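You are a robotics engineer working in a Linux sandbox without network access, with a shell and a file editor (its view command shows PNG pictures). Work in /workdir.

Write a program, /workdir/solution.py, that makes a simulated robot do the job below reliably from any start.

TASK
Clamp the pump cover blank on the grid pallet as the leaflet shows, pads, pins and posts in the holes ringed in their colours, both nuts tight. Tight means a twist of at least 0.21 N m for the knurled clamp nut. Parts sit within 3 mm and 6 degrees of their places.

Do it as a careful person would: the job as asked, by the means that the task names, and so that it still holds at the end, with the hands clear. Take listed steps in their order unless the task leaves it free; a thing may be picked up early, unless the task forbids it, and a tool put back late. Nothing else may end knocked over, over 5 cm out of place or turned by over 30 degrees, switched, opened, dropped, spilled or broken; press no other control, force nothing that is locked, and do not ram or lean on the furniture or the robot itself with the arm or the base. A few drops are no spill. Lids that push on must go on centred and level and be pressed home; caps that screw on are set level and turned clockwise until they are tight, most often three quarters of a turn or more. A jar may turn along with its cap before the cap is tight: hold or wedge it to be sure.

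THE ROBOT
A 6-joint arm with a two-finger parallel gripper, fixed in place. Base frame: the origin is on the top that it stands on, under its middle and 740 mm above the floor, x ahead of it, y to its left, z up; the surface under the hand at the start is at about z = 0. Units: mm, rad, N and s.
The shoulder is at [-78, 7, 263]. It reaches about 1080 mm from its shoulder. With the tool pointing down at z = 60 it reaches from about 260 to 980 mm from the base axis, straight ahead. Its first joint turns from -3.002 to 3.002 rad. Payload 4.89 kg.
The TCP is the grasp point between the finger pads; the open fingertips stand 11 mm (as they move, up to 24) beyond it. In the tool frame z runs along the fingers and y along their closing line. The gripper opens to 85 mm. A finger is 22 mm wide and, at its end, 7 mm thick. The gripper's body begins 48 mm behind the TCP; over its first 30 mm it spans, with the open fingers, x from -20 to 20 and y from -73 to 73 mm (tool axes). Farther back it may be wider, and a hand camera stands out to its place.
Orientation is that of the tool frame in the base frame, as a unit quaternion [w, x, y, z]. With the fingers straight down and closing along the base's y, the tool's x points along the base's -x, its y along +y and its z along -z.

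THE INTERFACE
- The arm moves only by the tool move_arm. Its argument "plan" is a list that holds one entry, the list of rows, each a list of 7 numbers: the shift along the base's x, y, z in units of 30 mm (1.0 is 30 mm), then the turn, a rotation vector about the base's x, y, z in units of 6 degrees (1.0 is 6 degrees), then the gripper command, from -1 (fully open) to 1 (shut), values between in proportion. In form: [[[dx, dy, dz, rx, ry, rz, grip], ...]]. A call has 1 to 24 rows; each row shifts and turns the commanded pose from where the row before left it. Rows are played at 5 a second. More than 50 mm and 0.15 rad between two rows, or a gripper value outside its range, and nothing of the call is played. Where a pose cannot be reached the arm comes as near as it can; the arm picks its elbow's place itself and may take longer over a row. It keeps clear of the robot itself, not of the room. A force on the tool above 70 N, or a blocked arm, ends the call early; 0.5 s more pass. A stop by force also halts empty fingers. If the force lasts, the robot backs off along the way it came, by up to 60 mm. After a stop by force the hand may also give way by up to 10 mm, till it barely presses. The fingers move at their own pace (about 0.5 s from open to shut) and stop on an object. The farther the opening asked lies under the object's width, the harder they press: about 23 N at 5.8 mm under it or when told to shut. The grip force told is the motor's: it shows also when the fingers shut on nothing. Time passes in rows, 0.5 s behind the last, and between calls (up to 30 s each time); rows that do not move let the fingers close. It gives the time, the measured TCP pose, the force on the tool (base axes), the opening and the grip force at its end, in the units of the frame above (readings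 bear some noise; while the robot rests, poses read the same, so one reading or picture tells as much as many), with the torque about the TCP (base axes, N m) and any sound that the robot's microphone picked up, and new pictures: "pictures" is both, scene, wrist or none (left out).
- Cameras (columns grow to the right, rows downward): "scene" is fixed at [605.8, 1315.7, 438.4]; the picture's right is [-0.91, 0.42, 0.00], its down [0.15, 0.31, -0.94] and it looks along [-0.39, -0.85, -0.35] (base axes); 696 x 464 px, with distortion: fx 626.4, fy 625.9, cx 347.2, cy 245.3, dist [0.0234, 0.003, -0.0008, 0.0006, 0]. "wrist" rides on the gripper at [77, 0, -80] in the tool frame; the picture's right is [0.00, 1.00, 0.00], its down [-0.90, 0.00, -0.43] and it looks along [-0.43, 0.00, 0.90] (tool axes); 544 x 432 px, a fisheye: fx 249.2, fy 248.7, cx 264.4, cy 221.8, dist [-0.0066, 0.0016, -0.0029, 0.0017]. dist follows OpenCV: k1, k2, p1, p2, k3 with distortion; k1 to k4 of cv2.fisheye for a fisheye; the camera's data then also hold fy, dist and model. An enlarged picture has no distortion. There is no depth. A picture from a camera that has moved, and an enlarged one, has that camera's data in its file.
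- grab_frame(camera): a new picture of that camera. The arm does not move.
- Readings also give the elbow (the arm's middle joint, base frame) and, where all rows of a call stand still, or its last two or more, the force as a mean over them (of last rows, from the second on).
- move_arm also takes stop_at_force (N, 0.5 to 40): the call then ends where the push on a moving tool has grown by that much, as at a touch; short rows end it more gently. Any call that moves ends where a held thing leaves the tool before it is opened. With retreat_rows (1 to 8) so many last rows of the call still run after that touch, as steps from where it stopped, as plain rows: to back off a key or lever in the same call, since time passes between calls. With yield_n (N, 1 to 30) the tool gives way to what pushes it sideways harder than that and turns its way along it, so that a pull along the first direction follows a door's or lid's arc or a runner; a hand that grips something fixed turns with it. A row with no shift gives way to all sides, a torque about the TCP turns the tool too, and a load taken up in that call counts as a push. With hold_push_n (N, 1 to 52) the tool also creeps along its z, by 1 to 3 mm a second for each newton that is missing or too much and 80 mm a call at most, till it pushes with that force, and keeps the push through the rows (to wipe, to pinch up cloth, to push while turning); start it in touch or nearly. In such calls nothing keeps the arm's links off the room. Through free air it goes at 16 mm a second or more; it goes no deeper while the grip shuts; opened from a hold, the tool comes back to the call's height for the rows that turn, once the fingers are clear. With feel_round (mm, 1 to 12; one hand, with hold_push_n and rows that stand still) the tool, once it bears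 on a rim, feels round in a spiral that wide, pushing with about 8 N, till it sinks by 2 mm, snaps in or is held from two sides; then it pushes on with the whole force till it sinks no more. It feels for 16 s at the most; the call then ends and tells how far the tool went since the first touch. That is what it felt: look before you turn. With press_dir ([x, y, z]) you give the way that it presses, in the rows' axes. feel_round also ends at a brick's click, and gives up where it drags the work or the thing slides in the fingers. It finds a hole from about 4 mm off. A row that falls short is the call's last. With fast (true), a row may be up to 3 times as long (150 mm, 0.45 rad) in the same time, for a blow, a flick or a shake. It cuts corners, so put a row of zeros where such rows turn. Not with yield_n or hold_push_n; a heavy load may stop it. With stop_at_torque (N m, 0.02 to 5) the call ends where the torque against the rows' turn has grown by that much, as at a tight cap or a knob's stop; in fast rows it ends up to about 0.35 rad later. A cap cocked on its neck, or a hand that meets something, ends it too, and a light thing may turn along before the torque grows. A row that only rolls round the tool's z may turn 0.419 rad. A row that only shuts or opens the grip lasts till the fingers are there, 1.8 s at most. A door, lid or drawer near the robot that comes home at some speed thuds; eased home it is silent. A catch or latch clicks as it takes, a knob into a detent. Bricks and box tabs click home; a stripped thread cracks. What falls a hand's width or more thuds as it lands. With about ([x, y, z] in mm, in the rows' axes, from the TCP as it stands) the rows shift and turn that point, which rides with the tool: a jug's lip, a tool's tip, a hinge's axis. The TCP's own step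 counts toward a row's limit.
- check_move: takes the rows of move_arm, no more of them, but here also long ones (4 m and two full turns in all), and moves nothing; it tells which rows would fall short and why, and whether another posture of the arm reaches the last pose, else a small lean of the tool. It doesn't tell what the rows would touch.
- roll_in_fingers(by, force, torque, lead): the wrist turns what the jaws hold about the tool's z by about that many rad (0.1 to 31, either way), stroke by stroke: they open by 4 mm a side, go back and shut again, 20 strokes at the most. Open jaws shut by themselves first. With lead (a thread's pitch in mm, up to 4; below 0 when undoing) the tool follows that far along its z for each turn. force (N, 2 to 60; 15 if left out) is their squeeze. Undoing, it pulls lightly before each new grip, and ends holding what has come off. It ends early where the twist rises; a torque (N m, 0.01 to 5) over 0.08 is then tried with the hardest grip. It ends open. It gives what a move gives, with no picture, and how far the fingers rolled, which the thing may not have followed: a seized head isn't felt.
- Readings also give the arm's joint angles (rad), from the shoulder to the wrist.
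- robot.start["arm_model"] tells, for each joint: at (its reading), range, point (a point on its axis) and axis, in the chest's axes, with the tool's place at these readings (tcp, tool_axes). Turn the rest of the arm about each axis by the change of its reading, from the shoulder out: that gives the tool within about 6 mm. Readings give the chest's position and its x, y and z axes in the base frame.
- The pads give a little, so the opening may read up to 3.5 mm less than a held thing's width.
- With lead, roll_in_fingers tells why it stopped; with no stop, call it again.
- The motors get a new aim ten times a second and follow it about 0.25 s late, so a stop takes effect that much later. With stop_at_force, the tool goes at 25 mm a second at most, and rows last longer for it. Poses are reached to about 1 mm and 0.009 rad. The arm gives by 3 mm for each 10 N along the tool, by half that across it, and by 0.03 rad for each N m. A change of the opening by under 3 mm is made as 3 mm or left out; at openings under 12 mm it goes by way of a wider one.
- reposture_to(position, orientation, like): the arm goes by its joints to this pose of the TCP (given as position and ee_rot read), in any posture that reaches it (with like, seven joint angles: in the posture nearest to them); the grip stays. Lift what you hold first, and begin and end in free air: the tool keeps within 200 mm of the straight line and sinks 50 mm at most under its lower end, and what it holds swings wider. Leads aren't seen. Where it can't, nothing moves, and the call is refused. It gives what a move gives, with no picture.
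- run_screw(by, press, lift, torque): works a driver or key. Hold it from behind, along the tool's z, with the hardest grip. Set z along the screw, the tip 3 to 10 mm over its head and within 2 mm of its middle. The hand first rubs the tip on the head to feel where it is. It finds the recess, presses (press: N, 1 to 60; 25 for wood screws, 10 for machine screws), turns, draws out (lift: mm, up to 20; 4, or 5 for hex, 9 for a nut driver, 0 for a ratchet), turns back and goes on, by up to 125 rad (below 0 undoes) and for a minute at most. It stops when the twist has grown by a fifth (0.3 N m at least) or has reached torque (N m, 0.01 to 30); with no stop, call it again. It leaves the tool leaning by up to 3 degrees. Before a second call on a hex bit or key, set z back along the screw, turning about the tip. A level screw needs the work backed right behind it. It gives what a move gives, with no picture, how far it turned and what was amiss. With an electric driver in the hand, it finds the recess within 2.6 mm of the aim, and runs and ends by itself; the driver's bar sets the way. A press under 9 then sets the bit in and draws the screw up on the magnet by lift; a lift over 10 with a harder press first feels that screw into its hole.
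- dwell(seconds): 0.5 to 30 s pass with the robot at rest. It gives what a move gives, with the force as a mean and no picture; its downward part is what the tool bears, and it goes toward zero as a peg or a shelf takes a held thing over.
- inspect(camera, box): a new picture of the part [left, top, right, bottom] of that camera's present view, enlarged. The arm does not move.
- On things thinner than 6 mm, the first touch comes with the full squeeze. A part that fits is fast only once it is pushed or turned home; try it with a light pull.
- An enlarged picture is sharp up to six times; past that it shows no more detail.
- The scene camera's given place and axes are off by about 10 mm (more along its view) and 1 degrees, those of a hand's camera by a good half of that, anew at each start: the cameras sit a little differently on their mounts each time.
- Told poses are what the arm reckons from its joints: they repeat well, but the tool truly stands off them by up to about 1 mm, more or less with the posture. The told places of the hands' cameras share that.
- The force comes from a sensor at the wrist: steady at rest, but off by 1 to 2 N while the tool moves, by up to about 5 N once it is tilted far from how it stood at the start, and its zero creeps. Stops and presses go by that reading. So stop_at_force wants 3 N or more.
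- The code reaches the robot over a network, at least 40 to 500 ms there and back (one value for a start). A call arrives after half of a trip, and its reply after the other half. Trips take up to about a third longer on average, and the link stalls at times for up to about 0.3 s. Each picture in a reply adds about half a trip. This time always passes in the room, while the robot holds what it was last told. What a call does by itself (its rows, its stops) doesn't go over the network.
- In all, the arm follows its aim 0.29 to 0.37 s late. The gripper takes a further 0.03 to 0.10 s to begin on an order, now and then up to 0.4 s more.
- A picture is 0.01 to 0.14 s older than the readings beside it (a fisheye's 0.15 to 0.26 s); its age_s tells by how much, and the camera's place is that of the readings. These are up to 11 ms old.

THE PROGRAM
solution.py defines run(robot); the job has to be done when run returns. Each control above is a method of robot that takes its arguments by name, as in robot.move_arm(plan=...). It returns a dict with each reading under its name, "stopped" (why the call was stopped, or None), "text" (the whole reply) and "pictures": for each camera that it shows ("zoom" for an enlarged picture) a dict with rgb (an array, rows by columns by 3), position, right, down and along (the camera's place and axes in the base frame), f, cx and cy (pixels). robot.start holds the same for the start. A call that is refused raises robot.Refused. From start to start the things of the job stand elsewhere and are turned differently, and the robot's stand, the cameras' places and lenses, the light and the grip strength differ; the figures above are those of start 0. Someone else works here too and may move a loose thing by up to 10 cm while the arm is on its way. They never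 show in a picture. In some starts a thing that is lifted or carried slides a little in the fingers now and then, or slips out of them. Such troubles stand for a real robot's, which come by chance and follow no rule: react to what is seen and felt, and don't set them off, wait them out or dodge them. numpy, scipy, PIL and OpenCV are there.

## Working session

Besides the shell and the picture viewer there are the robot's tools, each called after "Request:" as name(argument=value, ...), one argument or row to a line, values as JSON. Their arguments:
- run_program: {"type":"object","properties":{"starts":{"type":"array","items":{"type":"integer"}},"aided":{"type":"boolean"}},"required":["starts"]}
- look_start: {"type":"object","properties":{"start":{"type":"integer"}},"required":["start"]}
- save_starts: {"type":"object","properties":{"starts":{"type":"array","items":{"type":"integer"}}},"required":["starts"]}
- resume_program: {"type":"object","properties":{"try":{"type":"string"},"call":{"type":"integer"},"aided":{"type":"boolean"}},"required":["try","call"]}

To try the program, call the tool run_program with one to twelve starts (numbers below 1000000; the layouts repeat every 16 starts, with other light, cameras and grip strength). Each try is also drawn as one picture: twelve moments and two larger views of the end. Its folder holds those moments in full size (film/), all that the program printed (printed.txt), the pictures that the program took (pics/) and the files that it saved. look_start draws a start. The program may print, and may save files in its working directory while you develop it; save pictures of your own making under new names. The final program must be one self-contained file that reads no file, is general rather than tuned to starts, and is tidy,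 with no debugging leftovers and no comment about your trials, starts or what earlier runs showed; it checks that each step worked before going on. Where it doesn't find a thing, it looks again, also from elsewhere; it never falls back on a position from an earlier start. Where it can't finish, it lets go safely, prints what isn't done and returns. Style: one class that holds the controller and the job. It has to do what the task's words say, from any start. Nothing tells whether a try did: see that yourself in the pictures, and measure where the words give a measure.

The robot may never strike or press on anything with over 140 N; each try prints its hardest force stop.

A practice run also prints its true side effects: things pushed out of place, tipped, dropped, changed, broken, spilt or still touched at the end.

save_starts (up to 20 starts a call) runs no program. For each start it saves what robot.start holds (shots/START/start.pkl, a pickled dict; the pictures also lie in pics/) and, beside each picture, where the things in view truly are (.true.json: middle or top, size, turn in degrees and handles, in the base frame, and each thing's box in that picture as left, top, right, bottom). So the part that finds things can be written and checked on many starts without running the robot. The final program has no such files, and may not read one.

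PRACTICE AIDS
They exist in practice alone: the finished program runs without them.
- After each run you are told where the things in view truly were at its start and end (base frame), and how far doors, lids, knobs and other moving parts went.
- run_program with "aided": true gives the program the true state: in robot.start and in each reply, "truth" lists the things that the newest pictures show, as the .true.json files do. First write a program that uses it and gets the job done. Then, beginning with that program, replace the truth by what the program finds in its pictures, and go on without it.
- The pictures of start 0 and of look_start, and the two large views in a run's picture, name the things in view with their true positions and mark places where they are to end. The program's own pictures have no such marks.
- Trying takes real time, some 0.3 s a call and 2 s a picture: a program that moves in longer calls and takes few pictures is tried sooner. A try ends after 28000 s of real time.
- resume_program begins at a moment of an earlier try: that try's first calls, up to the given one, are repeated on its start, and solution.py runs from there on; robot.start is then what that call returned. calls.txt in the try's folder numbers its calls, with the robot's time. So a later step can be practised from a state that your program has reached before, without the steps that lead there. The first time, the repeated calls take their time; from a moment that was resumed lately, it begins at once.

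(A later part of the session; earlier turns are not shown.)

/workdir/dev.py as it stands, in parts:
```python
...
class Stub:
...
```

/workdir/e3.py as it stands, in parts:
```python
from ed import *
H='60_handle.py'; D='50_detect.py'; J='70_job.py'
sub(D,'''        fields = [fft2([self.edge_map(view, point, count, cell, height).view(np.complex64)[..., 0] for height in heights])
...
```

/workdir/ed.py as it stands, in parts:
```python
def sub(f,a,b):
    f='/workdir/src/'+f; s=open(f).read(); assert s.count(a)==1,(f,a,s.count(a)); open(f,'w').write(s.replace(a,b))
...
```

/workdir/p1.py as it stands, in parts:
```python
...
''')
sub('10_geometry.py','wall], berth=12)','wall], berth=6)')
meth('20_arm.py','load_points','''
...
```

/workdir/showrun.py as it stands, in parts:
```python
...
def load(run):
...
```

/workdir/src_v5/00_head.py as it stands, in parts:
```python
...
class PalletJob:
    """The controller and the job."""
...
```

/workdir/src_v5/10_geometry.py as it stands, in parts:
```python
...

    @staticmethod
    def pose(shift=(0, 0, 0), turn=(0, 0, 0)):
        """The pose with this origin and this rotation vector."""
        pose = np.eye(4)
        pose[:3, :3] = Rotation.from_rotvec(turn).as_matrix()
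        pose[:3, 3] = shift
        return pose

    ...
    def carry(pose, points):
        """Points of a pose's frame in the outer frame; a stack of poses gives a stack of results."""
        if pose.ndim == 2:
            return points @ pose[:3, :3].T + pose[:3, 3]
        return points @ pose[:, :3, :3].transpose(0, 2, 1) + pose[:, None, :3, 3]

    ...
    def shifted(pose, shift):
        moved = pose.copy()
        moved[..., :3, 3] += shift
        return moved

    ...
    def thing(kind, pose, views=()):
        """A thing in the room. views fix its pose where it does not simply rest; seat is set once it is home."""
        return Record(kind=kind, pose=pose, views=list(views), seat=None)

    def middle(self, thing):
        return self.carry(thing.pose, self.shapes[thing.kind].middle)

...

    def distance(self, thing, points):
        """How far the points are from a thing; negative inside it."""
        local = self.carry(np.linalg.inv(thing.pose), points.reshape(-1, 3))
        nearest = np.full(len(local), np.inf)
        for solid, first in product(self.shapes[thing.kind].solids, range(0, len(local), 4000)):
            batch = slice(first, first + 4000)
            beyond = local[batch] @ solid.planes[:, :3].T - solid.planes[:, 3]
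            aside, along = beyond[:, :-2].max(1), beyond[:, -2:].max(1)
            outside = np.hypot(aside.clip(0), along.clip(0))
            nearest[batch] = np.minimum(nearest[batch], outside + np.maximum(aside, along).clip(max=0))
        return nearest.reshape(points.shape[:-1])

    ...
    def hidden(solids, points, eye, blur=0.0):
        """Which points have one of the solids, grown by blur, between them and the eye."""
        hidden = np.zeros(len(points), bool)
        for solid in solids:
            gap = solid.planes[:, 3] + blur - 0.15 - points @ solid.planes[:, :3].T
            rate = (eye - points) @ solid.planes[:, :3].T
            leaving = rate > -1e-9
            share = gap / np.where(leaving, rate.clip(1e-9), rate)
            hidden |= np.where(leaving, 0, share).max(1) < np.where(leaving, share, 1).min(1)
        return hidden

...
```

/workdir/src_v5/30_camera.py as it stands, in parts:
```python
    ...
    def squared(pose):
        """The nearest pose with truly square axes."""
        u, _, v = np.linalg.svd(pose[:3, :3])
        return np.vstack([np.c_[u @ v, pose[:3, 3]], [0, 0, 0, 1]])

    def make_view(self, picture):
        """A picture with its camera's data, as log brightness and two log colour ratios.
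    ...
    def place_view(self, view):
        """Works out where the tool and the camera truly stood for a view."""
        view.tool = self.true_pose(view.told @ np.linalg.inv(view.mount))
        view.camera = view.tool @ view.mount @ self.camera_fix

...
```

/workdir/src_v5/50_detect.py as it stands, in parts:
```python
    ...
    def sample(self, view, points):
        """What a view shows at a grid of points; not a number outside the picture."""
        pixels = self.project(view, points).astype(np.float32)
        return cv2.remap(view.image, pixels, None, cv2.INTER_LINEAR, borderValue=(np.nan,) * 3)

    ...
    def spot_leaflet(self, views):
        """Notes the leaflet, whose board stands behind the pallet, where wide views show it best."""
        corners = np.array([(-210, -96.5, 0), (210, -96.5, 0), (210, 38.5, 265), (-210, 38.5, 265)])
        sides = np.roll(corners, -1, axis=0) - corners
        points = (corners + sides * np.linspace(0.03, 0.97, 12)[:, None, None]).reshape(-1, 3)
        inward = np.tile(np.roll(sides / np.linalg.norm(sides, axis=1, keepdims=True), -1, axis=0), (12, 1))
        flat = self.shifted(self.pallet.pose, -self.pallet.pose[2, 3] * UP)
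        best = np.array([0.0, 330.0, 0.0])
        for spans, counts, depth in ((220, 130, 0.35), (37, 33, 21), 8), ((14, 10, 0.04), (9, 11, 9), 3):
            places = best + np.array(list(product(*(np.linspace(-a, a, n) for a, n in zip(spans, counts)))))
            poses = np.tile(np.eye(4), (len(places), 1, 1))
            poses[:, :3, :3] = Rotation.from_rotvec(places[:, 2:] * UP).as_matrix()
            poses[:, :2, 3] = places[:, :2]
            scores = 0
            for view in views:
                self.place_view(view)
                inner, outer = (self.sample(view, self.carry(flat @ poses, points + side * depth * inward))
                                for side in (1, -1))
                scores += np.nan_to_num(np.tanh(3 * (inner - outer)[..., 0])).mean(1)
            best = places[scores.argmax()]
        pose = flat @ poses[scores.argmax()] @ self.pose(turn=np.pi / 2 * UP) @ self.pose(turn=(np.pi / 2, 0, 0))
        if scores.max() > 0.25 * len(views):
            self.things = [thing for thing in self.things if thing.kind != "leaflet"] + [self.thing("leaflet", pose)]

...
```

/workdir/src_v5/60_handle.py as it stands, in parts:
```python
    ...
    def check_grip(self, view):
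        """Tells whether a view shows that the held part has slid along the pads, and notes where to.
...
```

```bash
cd /workdir && python3 - <<'EOF'
from ed import *
sub('10_geometry.py','''        for solid in solids:
            gap = solid.planes[:, 3] + blur - 0.15 - points @ solid.planes[:, :3].T
            rate = (eye - points) @ solid.planes[:, :3].T
            leaving = rate > -1e-9
            share = gap / np.where(leaving, rate.clip(1e-9), rate)
            hidden |= np.where''','''        for solid, batch in product(solids, self.batches(points)):
            gap = solid.planes[:, 3] + blur - 0.15 - points[batch] @ solid.planes[:, :3].T
            rate = (eye - points[batch]) @ solid.planes[:, :3].T
            leaving = rate > -1e-9
            share = gap / np.where(leaving, rate.clip(1e-9), rate)
            hidden[batch] |= np.where''')
sub('10_geometry.py','''    @staticmethod
    def hidden(solids,''','''    def hidden(self, solids,''')
sub('10_geometry.py','''        for solid, first in product(self.shapes[thing.kind].solids, range(0, len(local), 4000)):
            batch = slice(first, first + 4000)
''','''        for solid, batch in product(self.shapes[thing.kind].solids, self.batches(local)):
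''')
sub('10_geometry.py','''    def distance(self, thing, points):''','''    @staticmethod
    def batches(items):
        """Slices that cut a long array into pieces, so that work on it needs little memory."""
        return [slice(first, first + 1500) for first in range(0, len(items), 1500)]

    def distance(self, thing, points):''')
sub('50_detect.py','''            scores = 0
            for view in views:
                self.place_view(view)
                inner, outer = (self.sample(view, self.carry(flat @ poses, points + side * depth * inward))
                                for side in (1, -1))
                scores += np.nan_to_num(np.tanh(3 * (inner - outer)[..., 0])).mean(1)
''','''            scores = np.zeros(len(poses))
            for view, batch in product(views, self.batches(poses)):
                inner, outer = (self.sample(view, self.carry(flat @ poses[batch], points + side * depth * inward))
                                for side in (1, -1))
                scores[batch] += np.nan_to_num(np.tanh(3 * (inner - outer)[..., 0])).mean(1)
''')
sub('50_detect.py','''        best = np.array([0.0, 330.0, 0.0])
''','''        best = np.array([0.0, 330.0, 0.0])
        for view in views:
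            self.place_view(view)
''')
EOF
./build.sh; sed -i 's/^v=at(21)/v=at(21); print([t.kind for t in j.things])/; s/^    parts=\[t for t in j.things if t.kind==kind\]/    parts=[t for t in j.things if t.kind==kind]\n    if not parts: continue/' t_mem.py; sed -i 's/^v=at(21);/v=at(22);/' t_mem.py; python3 t_mem.py
```

```text
1732 job.py
imports (91, 48)
log (169, 51) 74 [(432, 544, 3), (432, 544, 3), (432, 544, 3), (432, 544, 3), (432, 544, 3), (544, 544, 3), (544, 544, 3), (544, 544, 3), (544, 544, 3), (544, 544, 3), (544, 544, 3), (544, 544, 3), (544, 544, 3), (544, 544, 3), (544, 544, 3), (544, 544, 3), (544, 544, 3), (544, 544, 3), (544, 544, 3), (544, 544, 3), (544, 544, 3), (544, 544, 3)]
spot_pallet peak MB 62 kept 0 4.8s (188, 55)
leaflet peak MB 13 kept 0 1.3s (195, 55)
views peak MB 47 kept 40 0.2s (230, 55)
calib peak MB 17 kept 0 27.8s (234, 57)
scan peak MB 39 kept 0 5.2s (186, 57)
patches peak MB 24 kept 0 0.6s (203, 57)
['stand', 'pallet', 'leaflet', 'washer', 'washer', 'pad', 'pad', 'post', 'arm', 'arm', 'nut', 'nut']
look_at peak MB 9 kept 0 0.2s (203, 57)
look_at peak MB 9 kept 0 0.2s (203, 57)
plan pad peak MB 1 kept 0 3.3s (204, 58)
 drags peak MB 65 kept 0 7.2s (193, 58)
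 low peak MB 6 kept 0 0.3s (193, 58)
 free peak MB 3 kept 0 0.0s (193, 58)
plan post peak MB 1 kept 0 1.6s (193, 58)
 drags peak MB 27 kept 0 0.9s (181, 58)
 low peak MB 6 kept 0 0.3s (188, 58)
 free peak MB 3 kept 0 0.0s (188, 58)
plan arm peak MB 0 kept 0 6.1s (188, 58)
 drags peak MB 33 kept 0 6.0s (205, 58)
 low peak MB 8 kept 0 0.4s (205, 58)
 free peak MB 3 kept 0 0.0s (205, 58)
plan washer peak MB 1 kept 0 3.4s (205, 58)
 drags peak MB 120 kept 0 15.2s (208, 58)
 low peak MB 6 kept 0 0.4s (208, 58)
 free peak MB 3 kept 0 0.0s (208, 58)
plan nut peak MB 1 kept 0 0.9s (208, 58)
 drags peak MB 112 kept 0 9.2s (196, 58)
 low peak MB 10 kept 0 0.5s (199, 58)
 free peak MB 3 kept 0 0.0s (199, 58)
guess arm peak MB 23 kept 0 17.5s (221, 58)
guess blank peak MB 23 kept 0 23.9s (221, 58)
guess post peak MB 23 kept 0 5.9s (221, 58)
316
```

```bash
cd /workdir && grep -n -B14 -A12 'drag_clear RuntimeError' runs/041_start2002/trace.txt | cut -c1-190; grep ' add ' runs/041_start2002/trace.txt | cut -c1-150; echo; grep -B32 -A3 'does not show' runs/041_start2003/trace.txt | cut -c1-190
```

```text
122-[ 337    721s  887r]   fit pallet pic68 m=0.87 moved [ 0.04  0.2  -0.01] [-0.    0.   -0.01] err [0.74 0.49 0.34] tilt 0
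123-[ 339    727s  892r]   touch True left [ 0.16 -0.02  6.33] F [0.5, -0.1, 1.6] w 22.1 
124-[ 343    733s  897r]   fit washer pic69 m=0.75 moved [0.41 0.04 0.2 ] [-0.02 -0.05  0.  ] err [0.14 0.59 0.15] tilt 0
125-[ 343    733s  897r] mount washer 
126-[ 349    744s  906r]   again washer pic70 tilt 0 err [ 0.87  0.   -0.12] tilt 0
127-[ 351    751s  909r]   touch False left [0. 0. 0.] F [0.5, -0.5, 0.8] w 33.6 
128-[ 352    753s  911r]   shut w 21.6 lean 0.0 at [ 146.81 -437.2    27.35] griplean 0.0
129-[ 357    762s  921r]   grip [0. 0. 0.] [0. 0. 0.] err [ 1.17 -0.37  0.43] tilt 0
130-[ 357    762s  922r]   fit pallet pic71 m=0.75 moved [ 0.24 -0.11  0.  ] [-0.   -0.   -0.02] err [0.98 0.38 0.35] tilt 0
131-[ 359    768s  928r]   touch True left [-1.07  0.25  6.37] F [1.1, -1.2, 1.1] w 21.6 
132-[ 363    773s  933r]   fit washer pic72 m=0.81 moved [-0.26  0.45  0.27] [-0.07 -0.02 -0.  ] err [ 0.72 -0.19  0.21] tilt 0
133-[ 363    773s  933r] mount nut 
134-[ 363    773s  933r]   drag_clear nut
135-[ 369    790s  945r]     touch False left [0. 0. 0.] F [-2.2, 2.7, 0.9] w 0.0 
136:[ 370    792s  946r]     !! drag_clear RuntimeError('there is no nut where one seemed to be')
137-[ 370    792s  946r] recover nut 
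138-[ 370    792s  946r]   find_again 
139-[ 370    792s  946r]     search    
140-[ 374    801s  955r]     search_under_plate  
141-[ 381    818s  968r]       add nut [ 195.68 -271.42    6.64] tilt 0 m0.00 pic75 err [ 0.68 -0.42 -0.36] tilt 0
142-[ 381    818s  968r]     search    
143-[ 381    818s  968r]     search_under_plate  
144-[ 381    818s  968r]     search    
145-[ 381    818s  968r]     search_under_plate  
146-[ 381    818s  968r] mount nut 
147-[ 386    828s  975r]   again nut pic76 tilt 0 err [ 0.39  1.04 -0.21] tilt 0
148-[ 388    834s  979r]   touch False left [0. 0. 0.] F [0.9, -0.4, 0.1] w 42.1 
[  54    112s  264r]   add blank [270.89 -90.26  16.96] tilt 0 m0.00 pic17 err [ 0.89 -0.26 -0.04] tilt 0
[  54    112s  264r]   add pin [ 599.19 -258.22   23.74] tilt 0 m0.00 pic17 err [ 1.19 -0.22 -0.26] tilt 0
[  54    112s  264r]   add pad [ 655.37 -298.25   16.43] tilt 0 m0.00 pic17 err [1.37 0.75 0.43] tilt 0
[  54    112s  264r]   add pad [460.58 -61.26  16.43] tilt 0 m0.00 pic17 err [ 0.58 -0.26  0.43] tilt 0
[  54    112s  265r]   add pin [ 514.7  -267.95   23.75] tilt 0 m0.00 pic17 err [ 0.7   0.05 -0.25] tilt 0
[  54    112s  265r]   add washer [ 295.23 -230.85    4.85] tilt 0 m0.00 pic17 err [ 1.23  0.15 -0.15] tilt 0
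[  54    112s  265r]   add nut [ 552.47 -314.43    6.76] tilt 0 m0.00 pic17 err [ 0.47  1.57 -0.24] tilt 0
[  57    124s  311r]   add holder [ 793.52 -209.08    8.56] tilt 0 m0.00 pic18 
[  57    124s  312r]   add pad [725.73 -30.85  16.43] tilt 0 m0.00 pic18 err [0.73 0.15 0.43] tilt 0
[  57    124s  312r]   add post [806.9  -71.69  25.74] tilt 0 m0.00 pic18 err [ 0.9   0.31 -0.26] tilt 0
[  66    142s  396r]     add post [ 757.49 -272.16    8.89] tilt 90 m0.00 pic21 err [ 0.49  0.84 -0.11] tilt 90
[  70    166s  412r]   add arm [ 166.9  -122.68    7.99] tilt 0 m0.00 pic22 err [ 0.9  -0.68 -0.01] tilt 0
[  73    178s  430r]   add arm [ 306.14 -316.98    7.99] tilt 0 m0.00 pic23 err [ 2.14 -0.98 -0.01] tilt 0
[  73    178s  430r]   add washer [ 147.83 -437.09    4.84] tilt 0 m0.00 pic23 err [ 0.83 -0.09 -0.16] tilt 0
[  94    235s  502r]     add nut [ -73.12 -231.27   82.67] tilt 62 m0.71 pic29 err [-268.12   39.73   75.67] tilt 0
[ 250    536s  748r]       add post [721.16 -44.28   8.89] tilt 90 m0.00 pic55 err [ 0.16  0.72 -0.11] tilt 90
[ 381    818s  968r]       add nut [ 195.68 -271.42    6.64] tilt 0 m0.00 pic75 err [ 0.68 -0.42 -0.36] tilt 0

[ 214    488s  671r]   grip [0. 0. 0.] [0. 0. 0.] err [ 1.14 -0.85  0.69] tilt 0
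[ 214    488s  671r]   fit pallet pic44 m=0.77 moved [0.02 0.1  0.  ] [ 0.    0.   -0.01] err [ 0.13 -0.6   0.46] tilt 0
[ 216    493s  675r]   touch True left [0.27 0.77 6.15] F [0.4, -1.3, 0.3] w 17.7 e
[ 220    499s  680r]   fit post pic45 m=0.84 moved [-0.06  0.11  0.01] [-0.04  0.07  0.  ] err [ 0.1  -0.43 -0.03] tilt 0
[ 220    499s  680r] mount arm 
[ 226    515s  690r]   again arm pic46 tilt 0 err [ 0.64 -1.56 -0.09] tilt 0
[ 228    521s  693r]   touch False left [0. 0. 0.] F [0.1, -0.1, 0.1] w 33.7 
[ 229    524s  694r]   shut w 22.1 lean 0.0 at [ 164.14 -492.01   27.44] griplean 0.0
[ 234    534s  705r]   grip [0. 0. 0.] [0. 0. 0.] err [ 0.29 -0.19  1.14] tilt 2
[ 234    534s  705r]   fit pallet pic47 m=0.87 moved [ 0.29 -0.02  0.01] [-0.   -0.    0.02] err [ 0.42 -0.62  0.46] tilt 0
[ 236    541s  713r]   touch True left [-0.51 -0.16  6.69] F [0.5, 0.8, -1.8] w 22.1 
[ 240    547s  719r]   fit arm pic48 m=0.92 moved [-0.3  -0.41 -0.51] [-0.02  0.07  0.05] err [ 0.12 -0.03 -0.3 ] tilt 0
[ 240    547s  719r] mount arm 
[ 246    562s  728r]   again arm pic49 tilt 0 err [-0.38 -1.39 -0.04] tilt 0
[ 248    569s  731r]   touch False left [0. 0. 0.] F [0.0, -0.3, 0.6] w 34.3 
[ 249    571s  733r]   shut w 22.1 lean 11.0 at [ 123.61 -266.46   28.43] griplean 11.0
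[ 254    583s  745r]   SLID [-3.85  0.07  4.98] [0.01 1.81 0.02] err [ 5.58 -0.47 -2.61] tilt 3
[ 254    583s  745r]   fit pallet pic50 m=0.70 moved [-0.2  -0.24  0.  ] [-0.    0.    0.02] err [ 0.22 -0.86  0.47] tilt 0
[ 256    589s  750r]   touch True left [-0.35 -0.19 35.42] F [0.0, 0.0, -2.0] w 22.1 e
[ 257    590s  751r]   touch True left [ 0.1   0.   33.32] F [-0.5, 0.5, -2.0] w 22.1 e
[ 258    601s  769r]   feel [ 3.9   0.6  -7.52] stopped in row 5: it sank and bears again, or is held from two sides; the commanded pose is now the measured one
[ 259    601s  773r]   grip [0. 0. 0.] [0. 0. 0.] err [ 6.15 -0.67 -9.02] tilt 12
[ 263    606s  779r]   grip [0. 0. 0.] [0. 0. 0.] err [ 6.24 -1.01 -9.35] tilt 11
[ 263    606s  779r]   fit pallet pic52 m=0.65 moved [-0.05  0.18  0.  ] [ 0.   -0.   -0.01] err [ 0.17 -0.68  0.47] tilt 0
[ 265    613s  785r]   touch True left [ 0.2   0.03 27.2 ] F [0.2, 0.6, -2.0] w 22.1 
[ 266    614s  787r]   touch True left [-0.3   0.3  23.29] F [0.3, 0.1, -2.1] w 22.1 e
[ 267    629s  816r]   feel [ -4.63  -2.31 -17.14] stopped in row 5: it sank and bears again, or is held from two sides; the commanded pose is now the measured one
[ 268    629s  819r]   grip [0. 0. 0.] [0. 0. 0.] err [ 13.46  -0.31 -17.41] tilt 39
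[ 272    635s  829r]   grip [0. 0. 0.] [0. 0. 0.] err [ 11.38  -0.95 -18.93] tilt 33
[ 272    635s  829r]   fit pallet pic54 m=0.66 moved [ 0.17 -0.02  0.  ] [-0. -0. -0.] err [ 0.34 -0.69  0.47] tilt 0
[ 274    643s  836r]   touch True left [-1.38 -0.05  6.15] F [0.2, 0.3, -1.8] w 22.1 
[ 278    649s  842r]   fit arm pic55 m=0.17 moved [-0.29 -0.1  -0.09] [0.   0.01 0.02] err [76.05 57.2  47.13] tilt 90
[ 278    649s  842r]   !! mount RuntimeError('the arm does not show in its seat')
[ 278    649s  842r] recover arm 
[ 278    649s  842r]   examine_seat arm  
[ 281    653s  845r]     fit pallet pic56 m=0.86 moved [ 0.22 -0.16 -0.  ] [-0.   -0.   -0.04] err [ 0.56 -0.85  0.47] tilt 0
```

```bash
cd /workdir && cat t_v.py; python3 t_v.py 041_start2003:50,51,52,54:arm 041_start2002:27,29:nut
```

```text
"""view logged pics from several runs: t_v.py run:idx,idx[:kinds] ..."""
from showrun import *
ims=[]
for a in sys.argv[1:]:
    r,idx,*k=a.split(':'); j,at,log=load(r)
    for i in eval('['+idx+']'):
        v=at(i); im=draw(j,v,[t for t in j.things if k and t.kind in k[0]]); cv2.putText(im,f'{r[-2:]}:{i}',(5,25),0,0.8,(0,255,255),2); ims.append(im)
sheet(ims,cols=min(4,len(ims)),size=400)
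```

View /workdir/t.png

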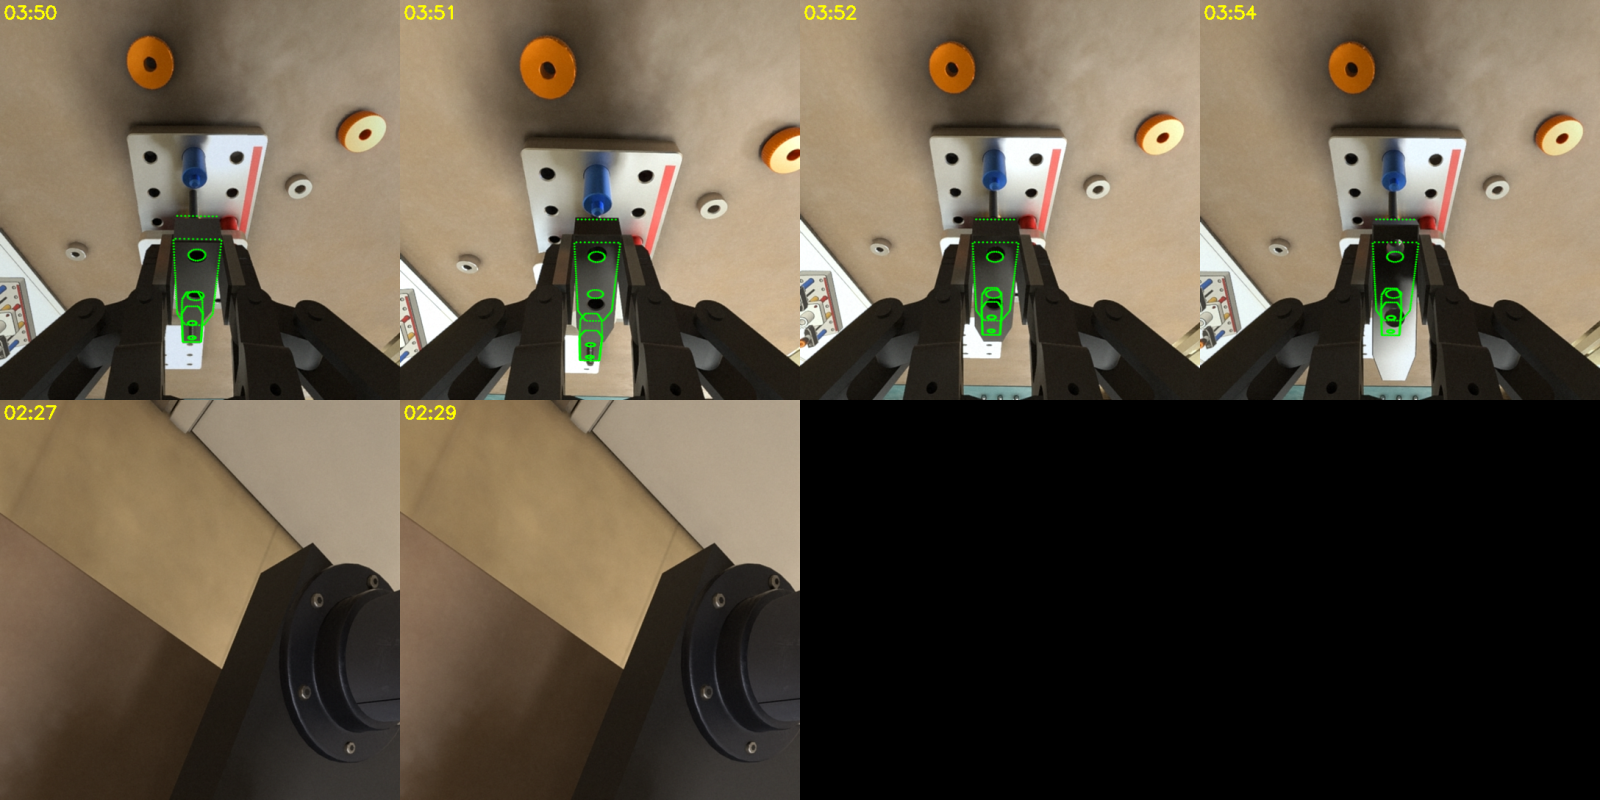

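```bash
cd /workdir && cat t_slide.py | head -50; ls runs/*/log.pkl | wc -l; du -sh runs
```

```text
from dev import *
import glob,sys
np.set_printoptions(precision=1,suppress=True,linewidth=200)
for d in sorted(glob.glob('runs/'+sys.argv[1]+'*')):
    log=pickle.load(open(d+'/log.pkl','rb')); ref=None; out=[]
    for i,e in enumerate(log):
        h=[t for t in e['things'] if t[3]]
        if not h or not e['truth']: ref=None; continue
        k=h[0][0]; T=[x for x in e['truth'] if NAMES.get(x['name'])==k]
        if not T: continue
        x=min(T,key=lambda x:np.linalg.norm(np.array(x['centre'])-e['tool'][:3,3])); loc=job.PalletJob.carry(np.linalg.inv(e['tool']),np.array(x['centre'],float))
        if ref is None: ref=loc
        elif np.linalg.norm(loc-ref)>float(sys.argv[2]): out.append(f"{k}@{i} {loc-ref} t{x['tilt']}")
    print(d[5:],'; '.join(out))
111
12G	runs
```

```bash
cd /workdir && df -h . | tail -1; cat > t_sl2.py <<'EOF'
"""collect held-part views (wide zooms past the fingers) with truth into held.pkl"""
from showrun import *
import glob
np.set_printoptions(precision=1,suppress=True,linewidth=200)
out=[]; rng=np.random.default_rng(0)
for d in sorted(glob.glob('runs/0[2-4]*/log.pkl')):
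    run=d.split('/')[1]
    if int(run[:3])<24: continue
    try: j,at,log=load(run)
    except Exception as ex: print(run,ex); continue
    for i,e in enumerate(log):
        h=[t for t in e['things'] if t[3]]
        if not h or not e['truth']: continue
        k=h[0][0]; T=[x for x in e['truth'] if NAMES.get(x['name'])==k]
        if not T: continue
        m=j.carry(h[0][1],j.shapes[k].middle)
        x=min(T,key=lambda x:np.linalg.norm(np.array(x['centre'])-m)); dd=np.array(x['centre'])-m
        if np.linalg.norm(dd)>30: continue
        c=e['tool'][:3,1]; on=np.cross(c,UP); on/=np.linalg.norm(on); ax=np.c_[on,c,np.cross(on,c)]
        tilt=np.degrees(np.arccos(h[0][1][2,2].clip(-1,1)))
        big=np.linalg.norm(dd)>2.8 or abs(x['tilt']-tilt)>3.5
        if big or rng.random()<0.2:
            out.append(dict(run=run,i=i,e=e,mount=j.squared(np.mean(j.mounts,axis=0)),kind=k,truth=x,d=dd@ax,dt=x['tilt']-tilt,big=big))
            if big: print(run,i,k,dd@ax,'tilt',x['tilt'],round(tilt),'lean',round(np.degrees(np.arccos(min(1,-e['tool'][2,2])))),'w',e['opening'])
pickle.dump(out,open('held.pkl','wb')); print(len(out))
EOF
python3 t_sl2.py
```

```text
/dev/vda        252G   13G   69G  16% /
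024_start26 104 arm [-0.  -0.9 -0.3] tilt 180 0 lean 0 w 21.9
024_start26 117 washer [-0.6  0.7  0.4] tilt 179 0 lean 29 w 21.3
025_start17 122 nut [ 0.3 -0.1  0.4] tilt 4 0 lean 55 w 29.1
025_start18 111 arm [-0.9  0.9 -0.3] tilt 138 42 lean 48 w 15.9
025_start18 116 arm [ 0.2 -0.2 -0.2] tilt 179 0 lean 0 w 21.9
025_start19 80 arm [ 0.6  0.2 -0.4] tilt 179 0 lean 55 w 79.9
025_start22 85 arm [-1.3 -0.6  0.5] tilt 179 0 lean 37 w 22.0
025_start23 134 arm [ 0.1 -0.7 -3.1] tilt 2 0 lean 12 w 22.0
025_start28 98 arm [-3.2 -0.  -1. ] tilt 43 43 lean 47 w 16.0
025_start28 109 arm [-11.7  -1.1  -0.5] tilt 1 0 lean 54 w 22.0
025_start29 83 arm [-3.8 -0.4 -0.4] tilt 0 0 lean 46 w 22.0
025_start29 97 arm [7.5 0.1 1. ] tilt 136 43 lean 47 w 16.0
025_start29 102 arm [-0.2 -0.3 -0.2] tilt 179 0 lean 0 w 22.0
030_start1012 59 arm [-3.2 -0.   0.2] tilt 0 0 lean 46 w 22.0
030_start1016 72 nut [-0.3 -0.6  3.1] tilt 0 0 lean 6 w 29.0
032_start32 79 pad [-12.3   0.2  -3.1] tilt 90 90 lean 53 w 10.0
032_start35 79 post [ -4.7   0.7 -14.7] tilt 12 0 lean 0 w 17.9
032_start36 109 arm [-6.1  0.7  0.2] tilt 1 0 lean 45 w 22.1
032_start41 102 arm [-0.  -0.3  0.2] tilt 179 0 lean 0 w 22.0
032_start43 59 pin [-2.7  1.  -0.8] tilt 92 90 lean 23 w 16.0
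032_start45 118 arm [-3.7 -0.2 -0.9] tilt 0 0 lean 46 w 21.8
032_start45 143 nut [ 2.8  1.  -3.5] tilt 90 90 lean 36 w 26.1
032_start47 32 pad [ -0.6   1.2 -11.6] tilt 3 0 lean 0 w 19.6
032_start47 110 arm [ 1.1 -0.8 -2.7] tilt 3 0 lean 20 w 22.1
032_start47 118 washer [ 3.4 -0.2  0.2] tilt 1 0 lean 6 w 21.6
041_start2003 51 arm [-6.1  0.7  9. ] tilt 12 1 lean 14 w 22.1
041_start2003 52 arm [-6.2  1.   9.4] tilt 11 0 lean 13 w 22.1
041_start2003 53 arm [-13.5   0.4  17.4] tilt 39 7 lean 20 w 22.1
041_start2003 54 arm [-11.4   1.   18.9] tilt 33 0 lean 13 w 22.1
041_start2012 54 arm [-7.9  0.2 -1.1] tilt 0 0 lean 54 w 22.1
141
```

```bash
cd /workdir && sed -i 's/if big or rng.random()<0.2:/if big or k=="arm" or int(run[:3])==41 or rng.random()<0.2:/; s/^            if big: print/            if 0: print/' t_sl2.py && python3 t_sl2.py && cat > t_cg.py <<'EOF'
import sys; from dev import *
from itertools import product
np.set_printoptions(precision=1,suppress=True,linewidth=200)
D=pickle.load(open('held.pkl','rb'))
j=job.PalletJob(Stub(0))
def setup(r):
    e=r['e']; j.held=None; j.mounts=[r['mount']]*300; j.measured=e.get('measured',e['tool']); j.tool=e['tool']; j.reading=dict(width=e['opening']); j.camera_fix=e['fix']; j.joint_errors=e.get('dq',np.zeros(6))
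    v=j.make_view(e['pic']); j.things=[j.thing(k,p) for k,p,_,_ in e['things']]
    for t,x in zip(j.things,e['things']):
        if t.kind=='pallet': j.pallet=t
        if x[3]: j.held=t; t.grip=np.linalg.inv(j.tool)@t.pose; t.width=e['opening']
    return v
def axes():
    c=j.tool[:3,1]; on=np.cross(c,UP); on/=np.linalg.norm(on); return np.c_[on,c,np.cross(on,c)]
def err(r): return (j.middle(j.held)-r['truth']['centre'])@axes()
if __name__=='__main__':
    for n,r in enumerate(D):
        v=setup(r); p=j.held; known=p.pose; e0=err(r)
        m=j.fit(p,[v],(0.6,0.2,0.6,0.003,0.015,0.003),axes(),(2,1.5,1,0.7)); p.pose=known
        s=j.check_grip(v); r['m']=m
        if s or m<0.6 or np.linalg.norm(e0)>2.8: print(n,r['run'],r['i'],r['kind'],'m%.2f'%m,'SLID' if s else '    ',e0,err(r),'tilt',r['truth']['tilt'],round(np.degrees(np.arccos(known[2,2].clip(-1,1)))),round(np.degrees(np.arccos(p.pose[2,2].clip(-1,1)))))
    for k in job.PARTS: print(k,len([1 for r in D if r['kind']==k]),np.percentile([r['m'] for r in D if r['kind']==k],[0,2,10,50]).round(2).tolist())
EOF
time python3 t_cg.py
```

```text
317
17 024_start29 91 arm m0.46 SLID [2.3 0.7 1.1] [-0.8  0.9 -2.7] tilt 1 0 4
18 024_start29 93 arm m0.52 SLID [0.3 0.4 2.3] [ 2.2  0.6 -1.9] tilt 3 0 0
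35 025_start19 80 arm m0.79 SLID [-0.6 -0.2  0.4] [ 6.5 -0.2  0. ] tilt 179 0 1
42 025_start23 134 arm m0.57      [-0.1  0.7  3.1] [-0.1  0.7  3.1] tilt 2 0 0
48 025_start28 98 arm m0.76 SLID [3.2 0.  1. ] [ 0.9 -0.3 -2.2] tilt 43 43 43
50 025_start28 109 arm m0.19 SLID [11.7  1.1  0.5] [1.9 0.9 0.6] tilt 1 0 1
51 025_start28 111 arm m0.42 SLID [ 2.2 -0.2  1.3] [ 1.7 -0.4 -0.9] tilt 0 0 0
55 025_start29 83 arm m0.44 SLID [3.8 0.4 0.4] [-0.8  0.6 -1.6] tilt 0 0 0
56 025_start29 97 arm m0.77      [-7.5 -0.1 -1. ] [-7.5 -0.1 -1. ] tilt 136 43 43
60 028_start19 39 washer m0.60      [ 1.1 -0.8 -1. ] [ 1.1 -0.8 -1. ] tilt 0 0 0
65 030_start1012 59 arm m0.40 SLID [ 3.2  0.  -0.2] [ 0.1  0.  -2. ] tilt 0 0 0
74 030_start1016 72 nut m0.37 SLID [ 0.3  0.6 -3.1] [ 2.4  0.7 -0.7] tilt 0 0 0
89 032_start32 79 pad m0.43      [12.3 -0.1  3.1] [12.3 -0.1  3.1] tilt 90 90 90
103 032_start35 79 post m0.21 SLID [ 4.7 -0.7 14.7] [-0.5 -0.7  3.7] tilt 12 0 7
110 032_start36 109 arm m0.38 SLID [ 6.1 -0.7 -0.2] [-0.4 -0.8 -1.5] tilt 1 0 1
119 032_start43 59 pin m0.57      [ 2.7 -1.   0.8] [ 2.7 -1.   0.8] tilt 92 90 90
126 032_start45 118 arm m0.46 SLID [3.7 0.2 0.9] [-0.5  0.3 -2.1] tilt 0 0 2
129 032_start45 143 nut m0.44      [-2.8 -1.   3.5] [-2.8 -1.   3.5] tilt 90 90 90
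131 032_start47 32 pad m0.42 SLID [ 0.6 -1.2 11.6] [ 1.  -1.1 -0.1] tilt 3 0 1
136 032_start47 110 arm m0.73      [-1.1  0.8  2.7] [-1.1  0.8  2.7] tilt 3 0 0
137 032_start47 118 washer m0.68      [-3.4  0.2 -0.2] [-3.4  0.2 -0.2] tilt 1 0 0
189 041_start2002 71 washer m0.58      [0.7 1.  0.4] [0.7 1.  0.4] tilt 0 0 0
196 041_start2003 35 pin m0.55 SLID [-0.1 -0.1  2.1] [ 1.4  0.  -2.7] tilt 1 0 2
201 041_start2003 50 arm m0.63 SLID [ 0.6 -0.5  1.5] [ 5.6 -0.5 -2.6] tilt 3 0 2
202 041_start2003 51 arm m0.35      [ 6.1 -0.7 -9. ] [ 6.1 -0.7 -9. ] tilt 12 1 1
203 041_start2003 52 arm m0.35      [ 6.2 -1.  -9.4] [ 6.2 -1.  -9.4] tilt 11 0 0
204 041_start2003 53 arm m0.32      [ 13.5  -0.4 -17.4] [ 13.5  -0.4 -17.4] tilt 39 7 7
205 041_start2003 54 arm m0.33      [ 11.4  -1.  -18.9] [ 11.4  -1.  -18.9] tilt 33 0 0
217 041_start2004 40 blank m0.60      [-0.4 -0.   0.5] [-0.4 -0.   0.5] tilt 0 0 0
221 041_start2004 52 arm m0.51 SLID [ 1.6 -1.5  0.3] [-1.1 -1.3 -3.4] tilt 0 0 2
226 041_start2004 66 nut m0.58 SLID [-1.6 -0.5 -1. ] [ 1.7 -0.4 -3.1] tilt 2 0 1
277 041_start2010 37 blank m0.56      [ 0.9 -0.3 -1.6] [ 0.9 -0.3 -1.6] tilt 0 0 0
295 041_start2012 54 arm m0.33 SLID [ 7.9 -0.2  1.1] [ 0.4 -0.3 -0.1] tilt 0 0 1
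pad 52 [0.42, 0.44, 0.68, 0.78]
pin 34 [0.55, 0.56, 0.67, 0.76]
blank 15 [0.56, 0.57, 0.61, 0.7]
post 39 [0.21, 0.56, 0.69, 0.76]
arm 103 [0.19, 0.33, 0.46, 0.76]
washer 36 [0.58, 0.59, 0.63, 0.71]
nut 38 [0.37, 0.42, 0.64, 0.8]
real	1m40.388s
user	1m39.256s
sys	0m0.590s
```

```bash
cd /workdir && for r in 028 030 032 041; do for f in runs/${r}_*/trace.txt; do grep -A3 ' feel ' $f | cut -c1-130 | sed "s|^|$(basename $(dirname $f)) |"; done; done 2>/dev/null | head -70
```

```text
030_start1015 [ 248    492s  468r]   feel [ -0.5   -1.01 -32.71] 
030_start1015 [ 252    497s  474r]   fit arm pic49 m=0.86 moved [-0.51 -0.52 -0.14] [ 0.01 -0.    0.72] err [-0.64 -0.77 -0.1 ] tilt 0
030_start1015 [ 252    497s  474r] mount washer 
030_start1015 [ 257    505s  481r]   again washer pic50 tilt 0 err [-0.84 -0.75 -0.11] tilt 0
030_start1016 [ 136    309s  338r]   feel [-0.   -1.3  -9.49] stopped in row 5: it sank and bears again, or is held from two sides; the commande
030_start1016 [ 140    314s  341r]   fit pad pic34 m=0.97 moved [0.04 0.24 0.04] [-0.02 -0.03  0.  ] err [0.38 0.55 0.49] tilt 0
030_start1016 [ 140    314s  341r] mount pin 
030_start1016 [ 145    322s  347r]   again pin pic35 tilt 0 err [-0.5   1.55 -0.19] tilt 0
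030_start1017 [ 144    372s  350r]   feel [ -0.39  -1.39 -12.42] stopped in row 5: it sank and bears again, or is held from two sides; the comma
030_start1017 [ 148    377s  355r]   fit pad pic33 m=0.86 moved [-0.3  -0.27 -0.03] [-0.01 -0.04 -0.  ] err [ 0.88 -0.04  0.75] tilt 0
030_start1017 [ 148    377s  355r] mount pin 
030_start1017 [ 153    388s  361r]   again pin pic34 tilt 0 err [ 0.78  0.38 -0.19] tilt 0
030_start1017 --
030_start1017 [ 182    452s  408r]   feel [-1.09  0.8  -9.94] stopped in row 5: it sank and bears again, or is held from two sides; the commande
030_start1017 [ 186    457s  412r]   fit pin pic39 m=0.87 moved [-0.3  -0.33  0.16] [-0.09 -0.09 -0.  ] err [0.74 0.42 0.23] tilt 0
030_start1017 [ 186    457s  412r] mount blank 
030_start1017 [ 191    468s  420r]   again blank pic40 tilt 0 err [ 1.08 -0.08 -0.14] tilt 0
030_start1018 [ 206    431s  394r]   feel [-0.91 -0.31 -9.73] stopped in row 5: it sank and bears again, or is held from two sides; the commande
030_start1018 [ 210    436s  398r]   fit post pic44 m=0.87 moved [-0.07  0.03 -0.02] [-0.02  0.06 -0.  ] err [ 0.13 -0.38 -0.23] tilt 0
030_start1018 [ 210    436s  398r] mount arm 
030_start1018 [ 215    447s  405r]   again arm pic45 tilt 0 err [ 0.21 -0.94 -0.12] tilt 0
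032_start41 [ 483   1175s 1741r]   feel [ -0.51   0.1  -12.5 ] stopped in row 5: it sank and bears again, or is held from two sides; the comma
032_start41 [ 487   1180s 1746r]   fit post pic95 m=0.78 moved [ 0.31 -0.16  0.13] [ 0.01 -0.25 -0.  ] err [ 0.33  0.3  -0.03] tilt 0
032_start41 [ 487   1180s 1746r] mount post 
032_start41 [ 492   1189s 1752r]   again post pic96 tilt 0 err [ 1.04  0.85 -0.23] tilt 0
041_start2003 [ 258    601s  769r]   feel [ 3.9   0.6  -7.52] stopped in row 5: it sank and bears again, or is held from two sides; the commande
041_start2003 [ 259    601s  773r]   grip [0. 0. 0.] [0. 0. 0.] err [ 6.15 -0.67 -9.02] tilt 12
041_start2003 [ 263    606s  779r]   grip [0. 0. 0.] [0. 0. 0.] err [ 6.24 -1.01 -9.35] tilt 11
041_start2003 [ 263    606s  779r]   fit pallet pic52 m=0.65 moved [-0.05  0.18  0.  ] [ 0.   -0.   -0.01] err [ 0.17 -0.68  0.47] tilt 0
041_start2003 --
041_start2003 [ 267    629s  816r]   feel [ -4.63  -2.31 -17.14] stopped in row 5: it sank and bears again, or is held from two sides; the comma
041_start2003 [ 268    629s  819r]   grip [0. 0. 0.] [0. 0. 0.] err [ 13.46  -0.31 -17.41] tilt 39
041_start2003 [ 272    635s  829r]   grip [0. 0. 0.] [0. 0. 0.] err [ 11.38  -0.95 -18.93] tilt 33
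041_start2003 [ 272    635s  829r]   fit pallet pic54 m=0.66 moved [ 0.17 -0.02  0.  ] [-0. -0. -0.] err [ 0.34 -0.69  0.47] tilt 0
041_start2012 [ 360    750s  966r]   feel [ 0.9 -0.5 -4.7] stopped in row 5: it sank and bears again, or is held from two sides; the commanded p
041_start2012 [ 363    755s  981r]   touch True left [ 0.   0.1 -5. ] F [-4.6, 0.2, -1.5] w 28.9 e
041_start2012 [ 363    755s  981r]   tighten
041_start2012 [ 364    817s 1082r]     TEXT [ 469.88 -225.59  104.99] 44.5 ['fingers rolled: 16.057']
```

```bash
cd /workdir && cat > t_cg2.py <<'EOF'
from t_cg import *
from multiprocessing import Pool
rng=np.random.default_rng(1)
def hyps(r,true):
    v=setup(r); p=j.held; ax=axes(); p.pose=known=j.shifted(p.pose,-ax@true); out=[]
    m0=j.fit(p,[v],(0.6,0.2,0.6,0.003,0.015,0.003),ax,(2,1.5,1,0.7))
    mid=j.carry(known,j.shapes[p.kind].middle); eye=v.camera[:3,3]
    cs=j.shapes[p.kind].corners; sights=j.carry(known,cs)-eye; sights/=np.linalg.norm(sights,axis=1,keepdims=True)
    p.pose=known; e0=err(r)
    for x,z in product((0,-4,4,-8,8),(0,-5,-10)):
        p.pose=j.shifted(known,ax@(x,0,z))
        m=j.fit(p,[v],(3,0.2,2,0.003,0.06,0.003),ax,(4,3,2,1.5,1,0.7,0.7))
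        sh=j.carry(p.pose,cs)-j.carry(known,cs)
        out.append(dict(x=x,z=z,m=m,d=(j.middle(p)-mid)@ax,err=err(r),perp=np.linalg.norm(np.cross(sh,sights),axis=1).max()))
    return dict(kind=p.kind,run=r['run'],i=r['i'],true=true,m0=m0,e0=e0,h=out,lean=np.degrees(np.arccos(min(1,-j.tool[2,2]))))
jobs=[]
S=[(0,0,-3),(0,0,-6),(0,0,-11),(4,0,-3),(-4,0,-3),(6,0,0),(-7,0,-1),(0,0,-2)]
for n,r in enumerate(D):
    if abs(r['dt'])>30: continue
    jobs.append((r,np.zeros(3)))
    if not r['big'] and n%2==0: jobs.append((r,np.array(S[(n//2)%len(S)],float)))
if __name__=='__main__':
    with Pool(2) as pool: R=pool.starmap(hyps,jobs)
    pickle.dump(R,open('hyps.pkl','wb')); print(len(R))
EOF
time OMP_NUM_THREADS=1 OPENBLAS_NUM_THREADS=1 python3 t_cg2.py
```

```text
450
real	4m20.259s
user	8m18.922s
sys	0m3.455s
```

```bash
cd /workdir && cat > t_cg3.py <<'EOF'
import pickle,numpy as np
np.set_printoptions(precision=1,suppress=True,linewidth=200)
R=pickle.load(open('hyps.pkl','rb'))
# bias of the free fit from the known pose
for k in 'pad pin blank post arm washer nut'.split():
    x=[(r['h'][0]['err'],r['h'][0]['d'],r['h'][0]['m']-r['m0']) for r in R if r['kind']==k and not r['true'].any() and np.linalg.norm(r['e0'])<2.5 and r['lean']<25]
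    print(k,len(x),'err',np.median([a[0] for a in x],0),np.std([a[0] for a in x],0),'moved',np.median([a[1] for a in x],0),'gain %.2f'%np.median([a[2] for a in x]))
def pick(r,lx,lz,margin,early=0.78):
    best,ch=max(r['m0']+margin,0.5),None
    for h in r['h']:
        if best<early or h['x']==h['z']==0:
            s=h['m']-lx*abs(h['d'][0])-lz*abs(h['d'][2])
            if s>best: best,ch=s,h
    return (ch['err'],True) if ch and ch['perp']>2 else (r['e0'],False)
for lx,lz,margin in (0,0,.1),(.01,0,.1),(.02,0,.1),(.01,.005,.1),(.02,.005,.1),(.02,.01,.05),(.03,.005,.05),(.03,0,.1),(.04,0,.1):
    line=f'{lx} {lz} {margin}: '
    for name,sel in ('still',lambda r:not r['true'].any() and np.linalg.norm(r['e0'])<2.8),('real',lambda r:not r['true'].any() and np.linalg.norm(r['e0'])>=2.8),('down',lambda r:r['true'].any() and r['true'][0]==0),('side',lambda r:r['true'][0]!=0):
        E=[pick(r,lx,lz,margin) for r in R if sel(r)]; ex=np.array([abs(e[0][0]) for e in E])
        line+=f"{name} n{len(E)} slid{sum(e[1] for e in E)} x>2.5:{(ex>2.5).sum()} x>4:{(ex>4).sum()} rms{np.sqrt((ex**2).mean()):.2f} | "
    print(line)
EOF
python3 t_cg3.py
```

```text
pad 47 err [ 1.1  0.  -0.8] [0.6 0.6 0.6] moved [ 1.2  0.1 -1.5] gain 0.04
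pin 29 err [ 1.3  0.2 -1.3] [0.8 0.6 0.6] moved [ 0.7  0.1 -1.3] gain 0.03
blank 13 err [ 0.2  0.2 -0.3] [0.5 0.6 0.3] moved [ 0.4  0.1 -0.3] gain 0.02
post 32 err [ 1.5  0.1 -1.1] [0.6 0.5 0.7] moved [ 0.9  0.1 -1.3] gain 0.03
arm 62 err [ 1.1  0.2 -1.3] [0.8 0.5 0.7] moved [ 0.9  0.1 -1.4] gain 0.03
washer 34 err [ 0.5 -0.1 -0.4] [0.7 0.7 0.6] moved [ 0.3  0.1 -0.5] gain 0.01
nut 31 err [ 1.2  0.2 -1.4] [0.5 0.6 0.5] moved [ 0.8  0.1 -0.8] gain 0.03
0 0 0.1: still n288 slid7 x>2.5:1 x>4:1 rms0.85 | real n18 slid10 x>2.5:6 x>4:3 rms3.85 | down n72 slid56 x>2.5:1 x>4:0 rms1.30 | side n72 slid66 x>2.5:16 x>4:1 rms2.02 | 
0.01 0 0.1: still n288 slid7 x>2.5:0 x>4:0 rms0.79 | real n18 slid8 x>2.5:8 x>4:5 rms4.84 | down n72 slid56 x>2.5:1 x>4:0 rms1.30 | side n72 slid67 x>2.5:17 x>4:2 rms1.97 | 
0.02 0 0.1: still n288 slid5 x>2.5:0 x>4:0 rms0.78 | real n18 slid8 x>2.5:8 x>4:5 rms4.84 | down n72 slid56 x>2.5:1 x>4:0 rms1.25 | side n72 slid63 x>2.5:17 x>4:4 rms2.18 | 
0.01 0.005 0.1: still n288 slid6 x>2.5:0 x>4:0 rms0.78 | real n18 slid8 x>2.5:8 x>4:5 rms4.84 | down n72 slid56 x>2.5:2 x>4:0 rms1.27 | side n72 slid67 x>2.5:16 x>4:1 rms1.95 | 
0.02 0.005 0.1: still n288 slid5 x>2.5:0 x>4:0 rms0.78 | real n18 slid7 x>2.5:9 x>4:5 rms4.90 | down n72 slid57 x>2.5:2 x>4:0 rms1.24 | side n72 slid62 x>2.5:16 x>4:4 rms2.19 | 
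0.02 0.01 0.05: still n288 slid5 x>2.5:0 x>4:0 rms0.78 | real n18 slid8 x>2.5:8 x>4:5 rms4.84 | down n72 slid56 x>2.5:1 x>4:0 rms1.21 | side n72 slid62 x>2.5:16 x>4:3 rms2.12 | 
0.03 0.005 0.05: still n288 slid5 x>2.5:0 x>4:0 rms0.78 | real n18 slid8 x>2.5:8 x>4:5 rms4.84 | down n72 slid56 x>2.5:1 x>4:0 rms1.18 | side n72 slid57 x>2.5:21 x>4:8 rms2.83 | 
0.03 0 0.1: still n288 slid5 x>2.5:0 x>4:0 rms0.78 | real n18 slid7 x>2.5:9 x>4:5 rms4.90 | down n72 slid57 x>2.5:1 x>4:0 rms1.23 | side n72 slid58 x>2.5:25 x>4:12 rms3.03 | 
0.04 0 0.1: still n288 slid5 x>2.5:0 x>4:0 rms0.78 | real n18 slid7 x>2.5:9 x>4:5 rms4.90 | down n72 slid56 x>2.5:1 x>4:0 rms1.18 | side n72 slid48 x>2.5:41 x>4:27 rms4.03 | 
```

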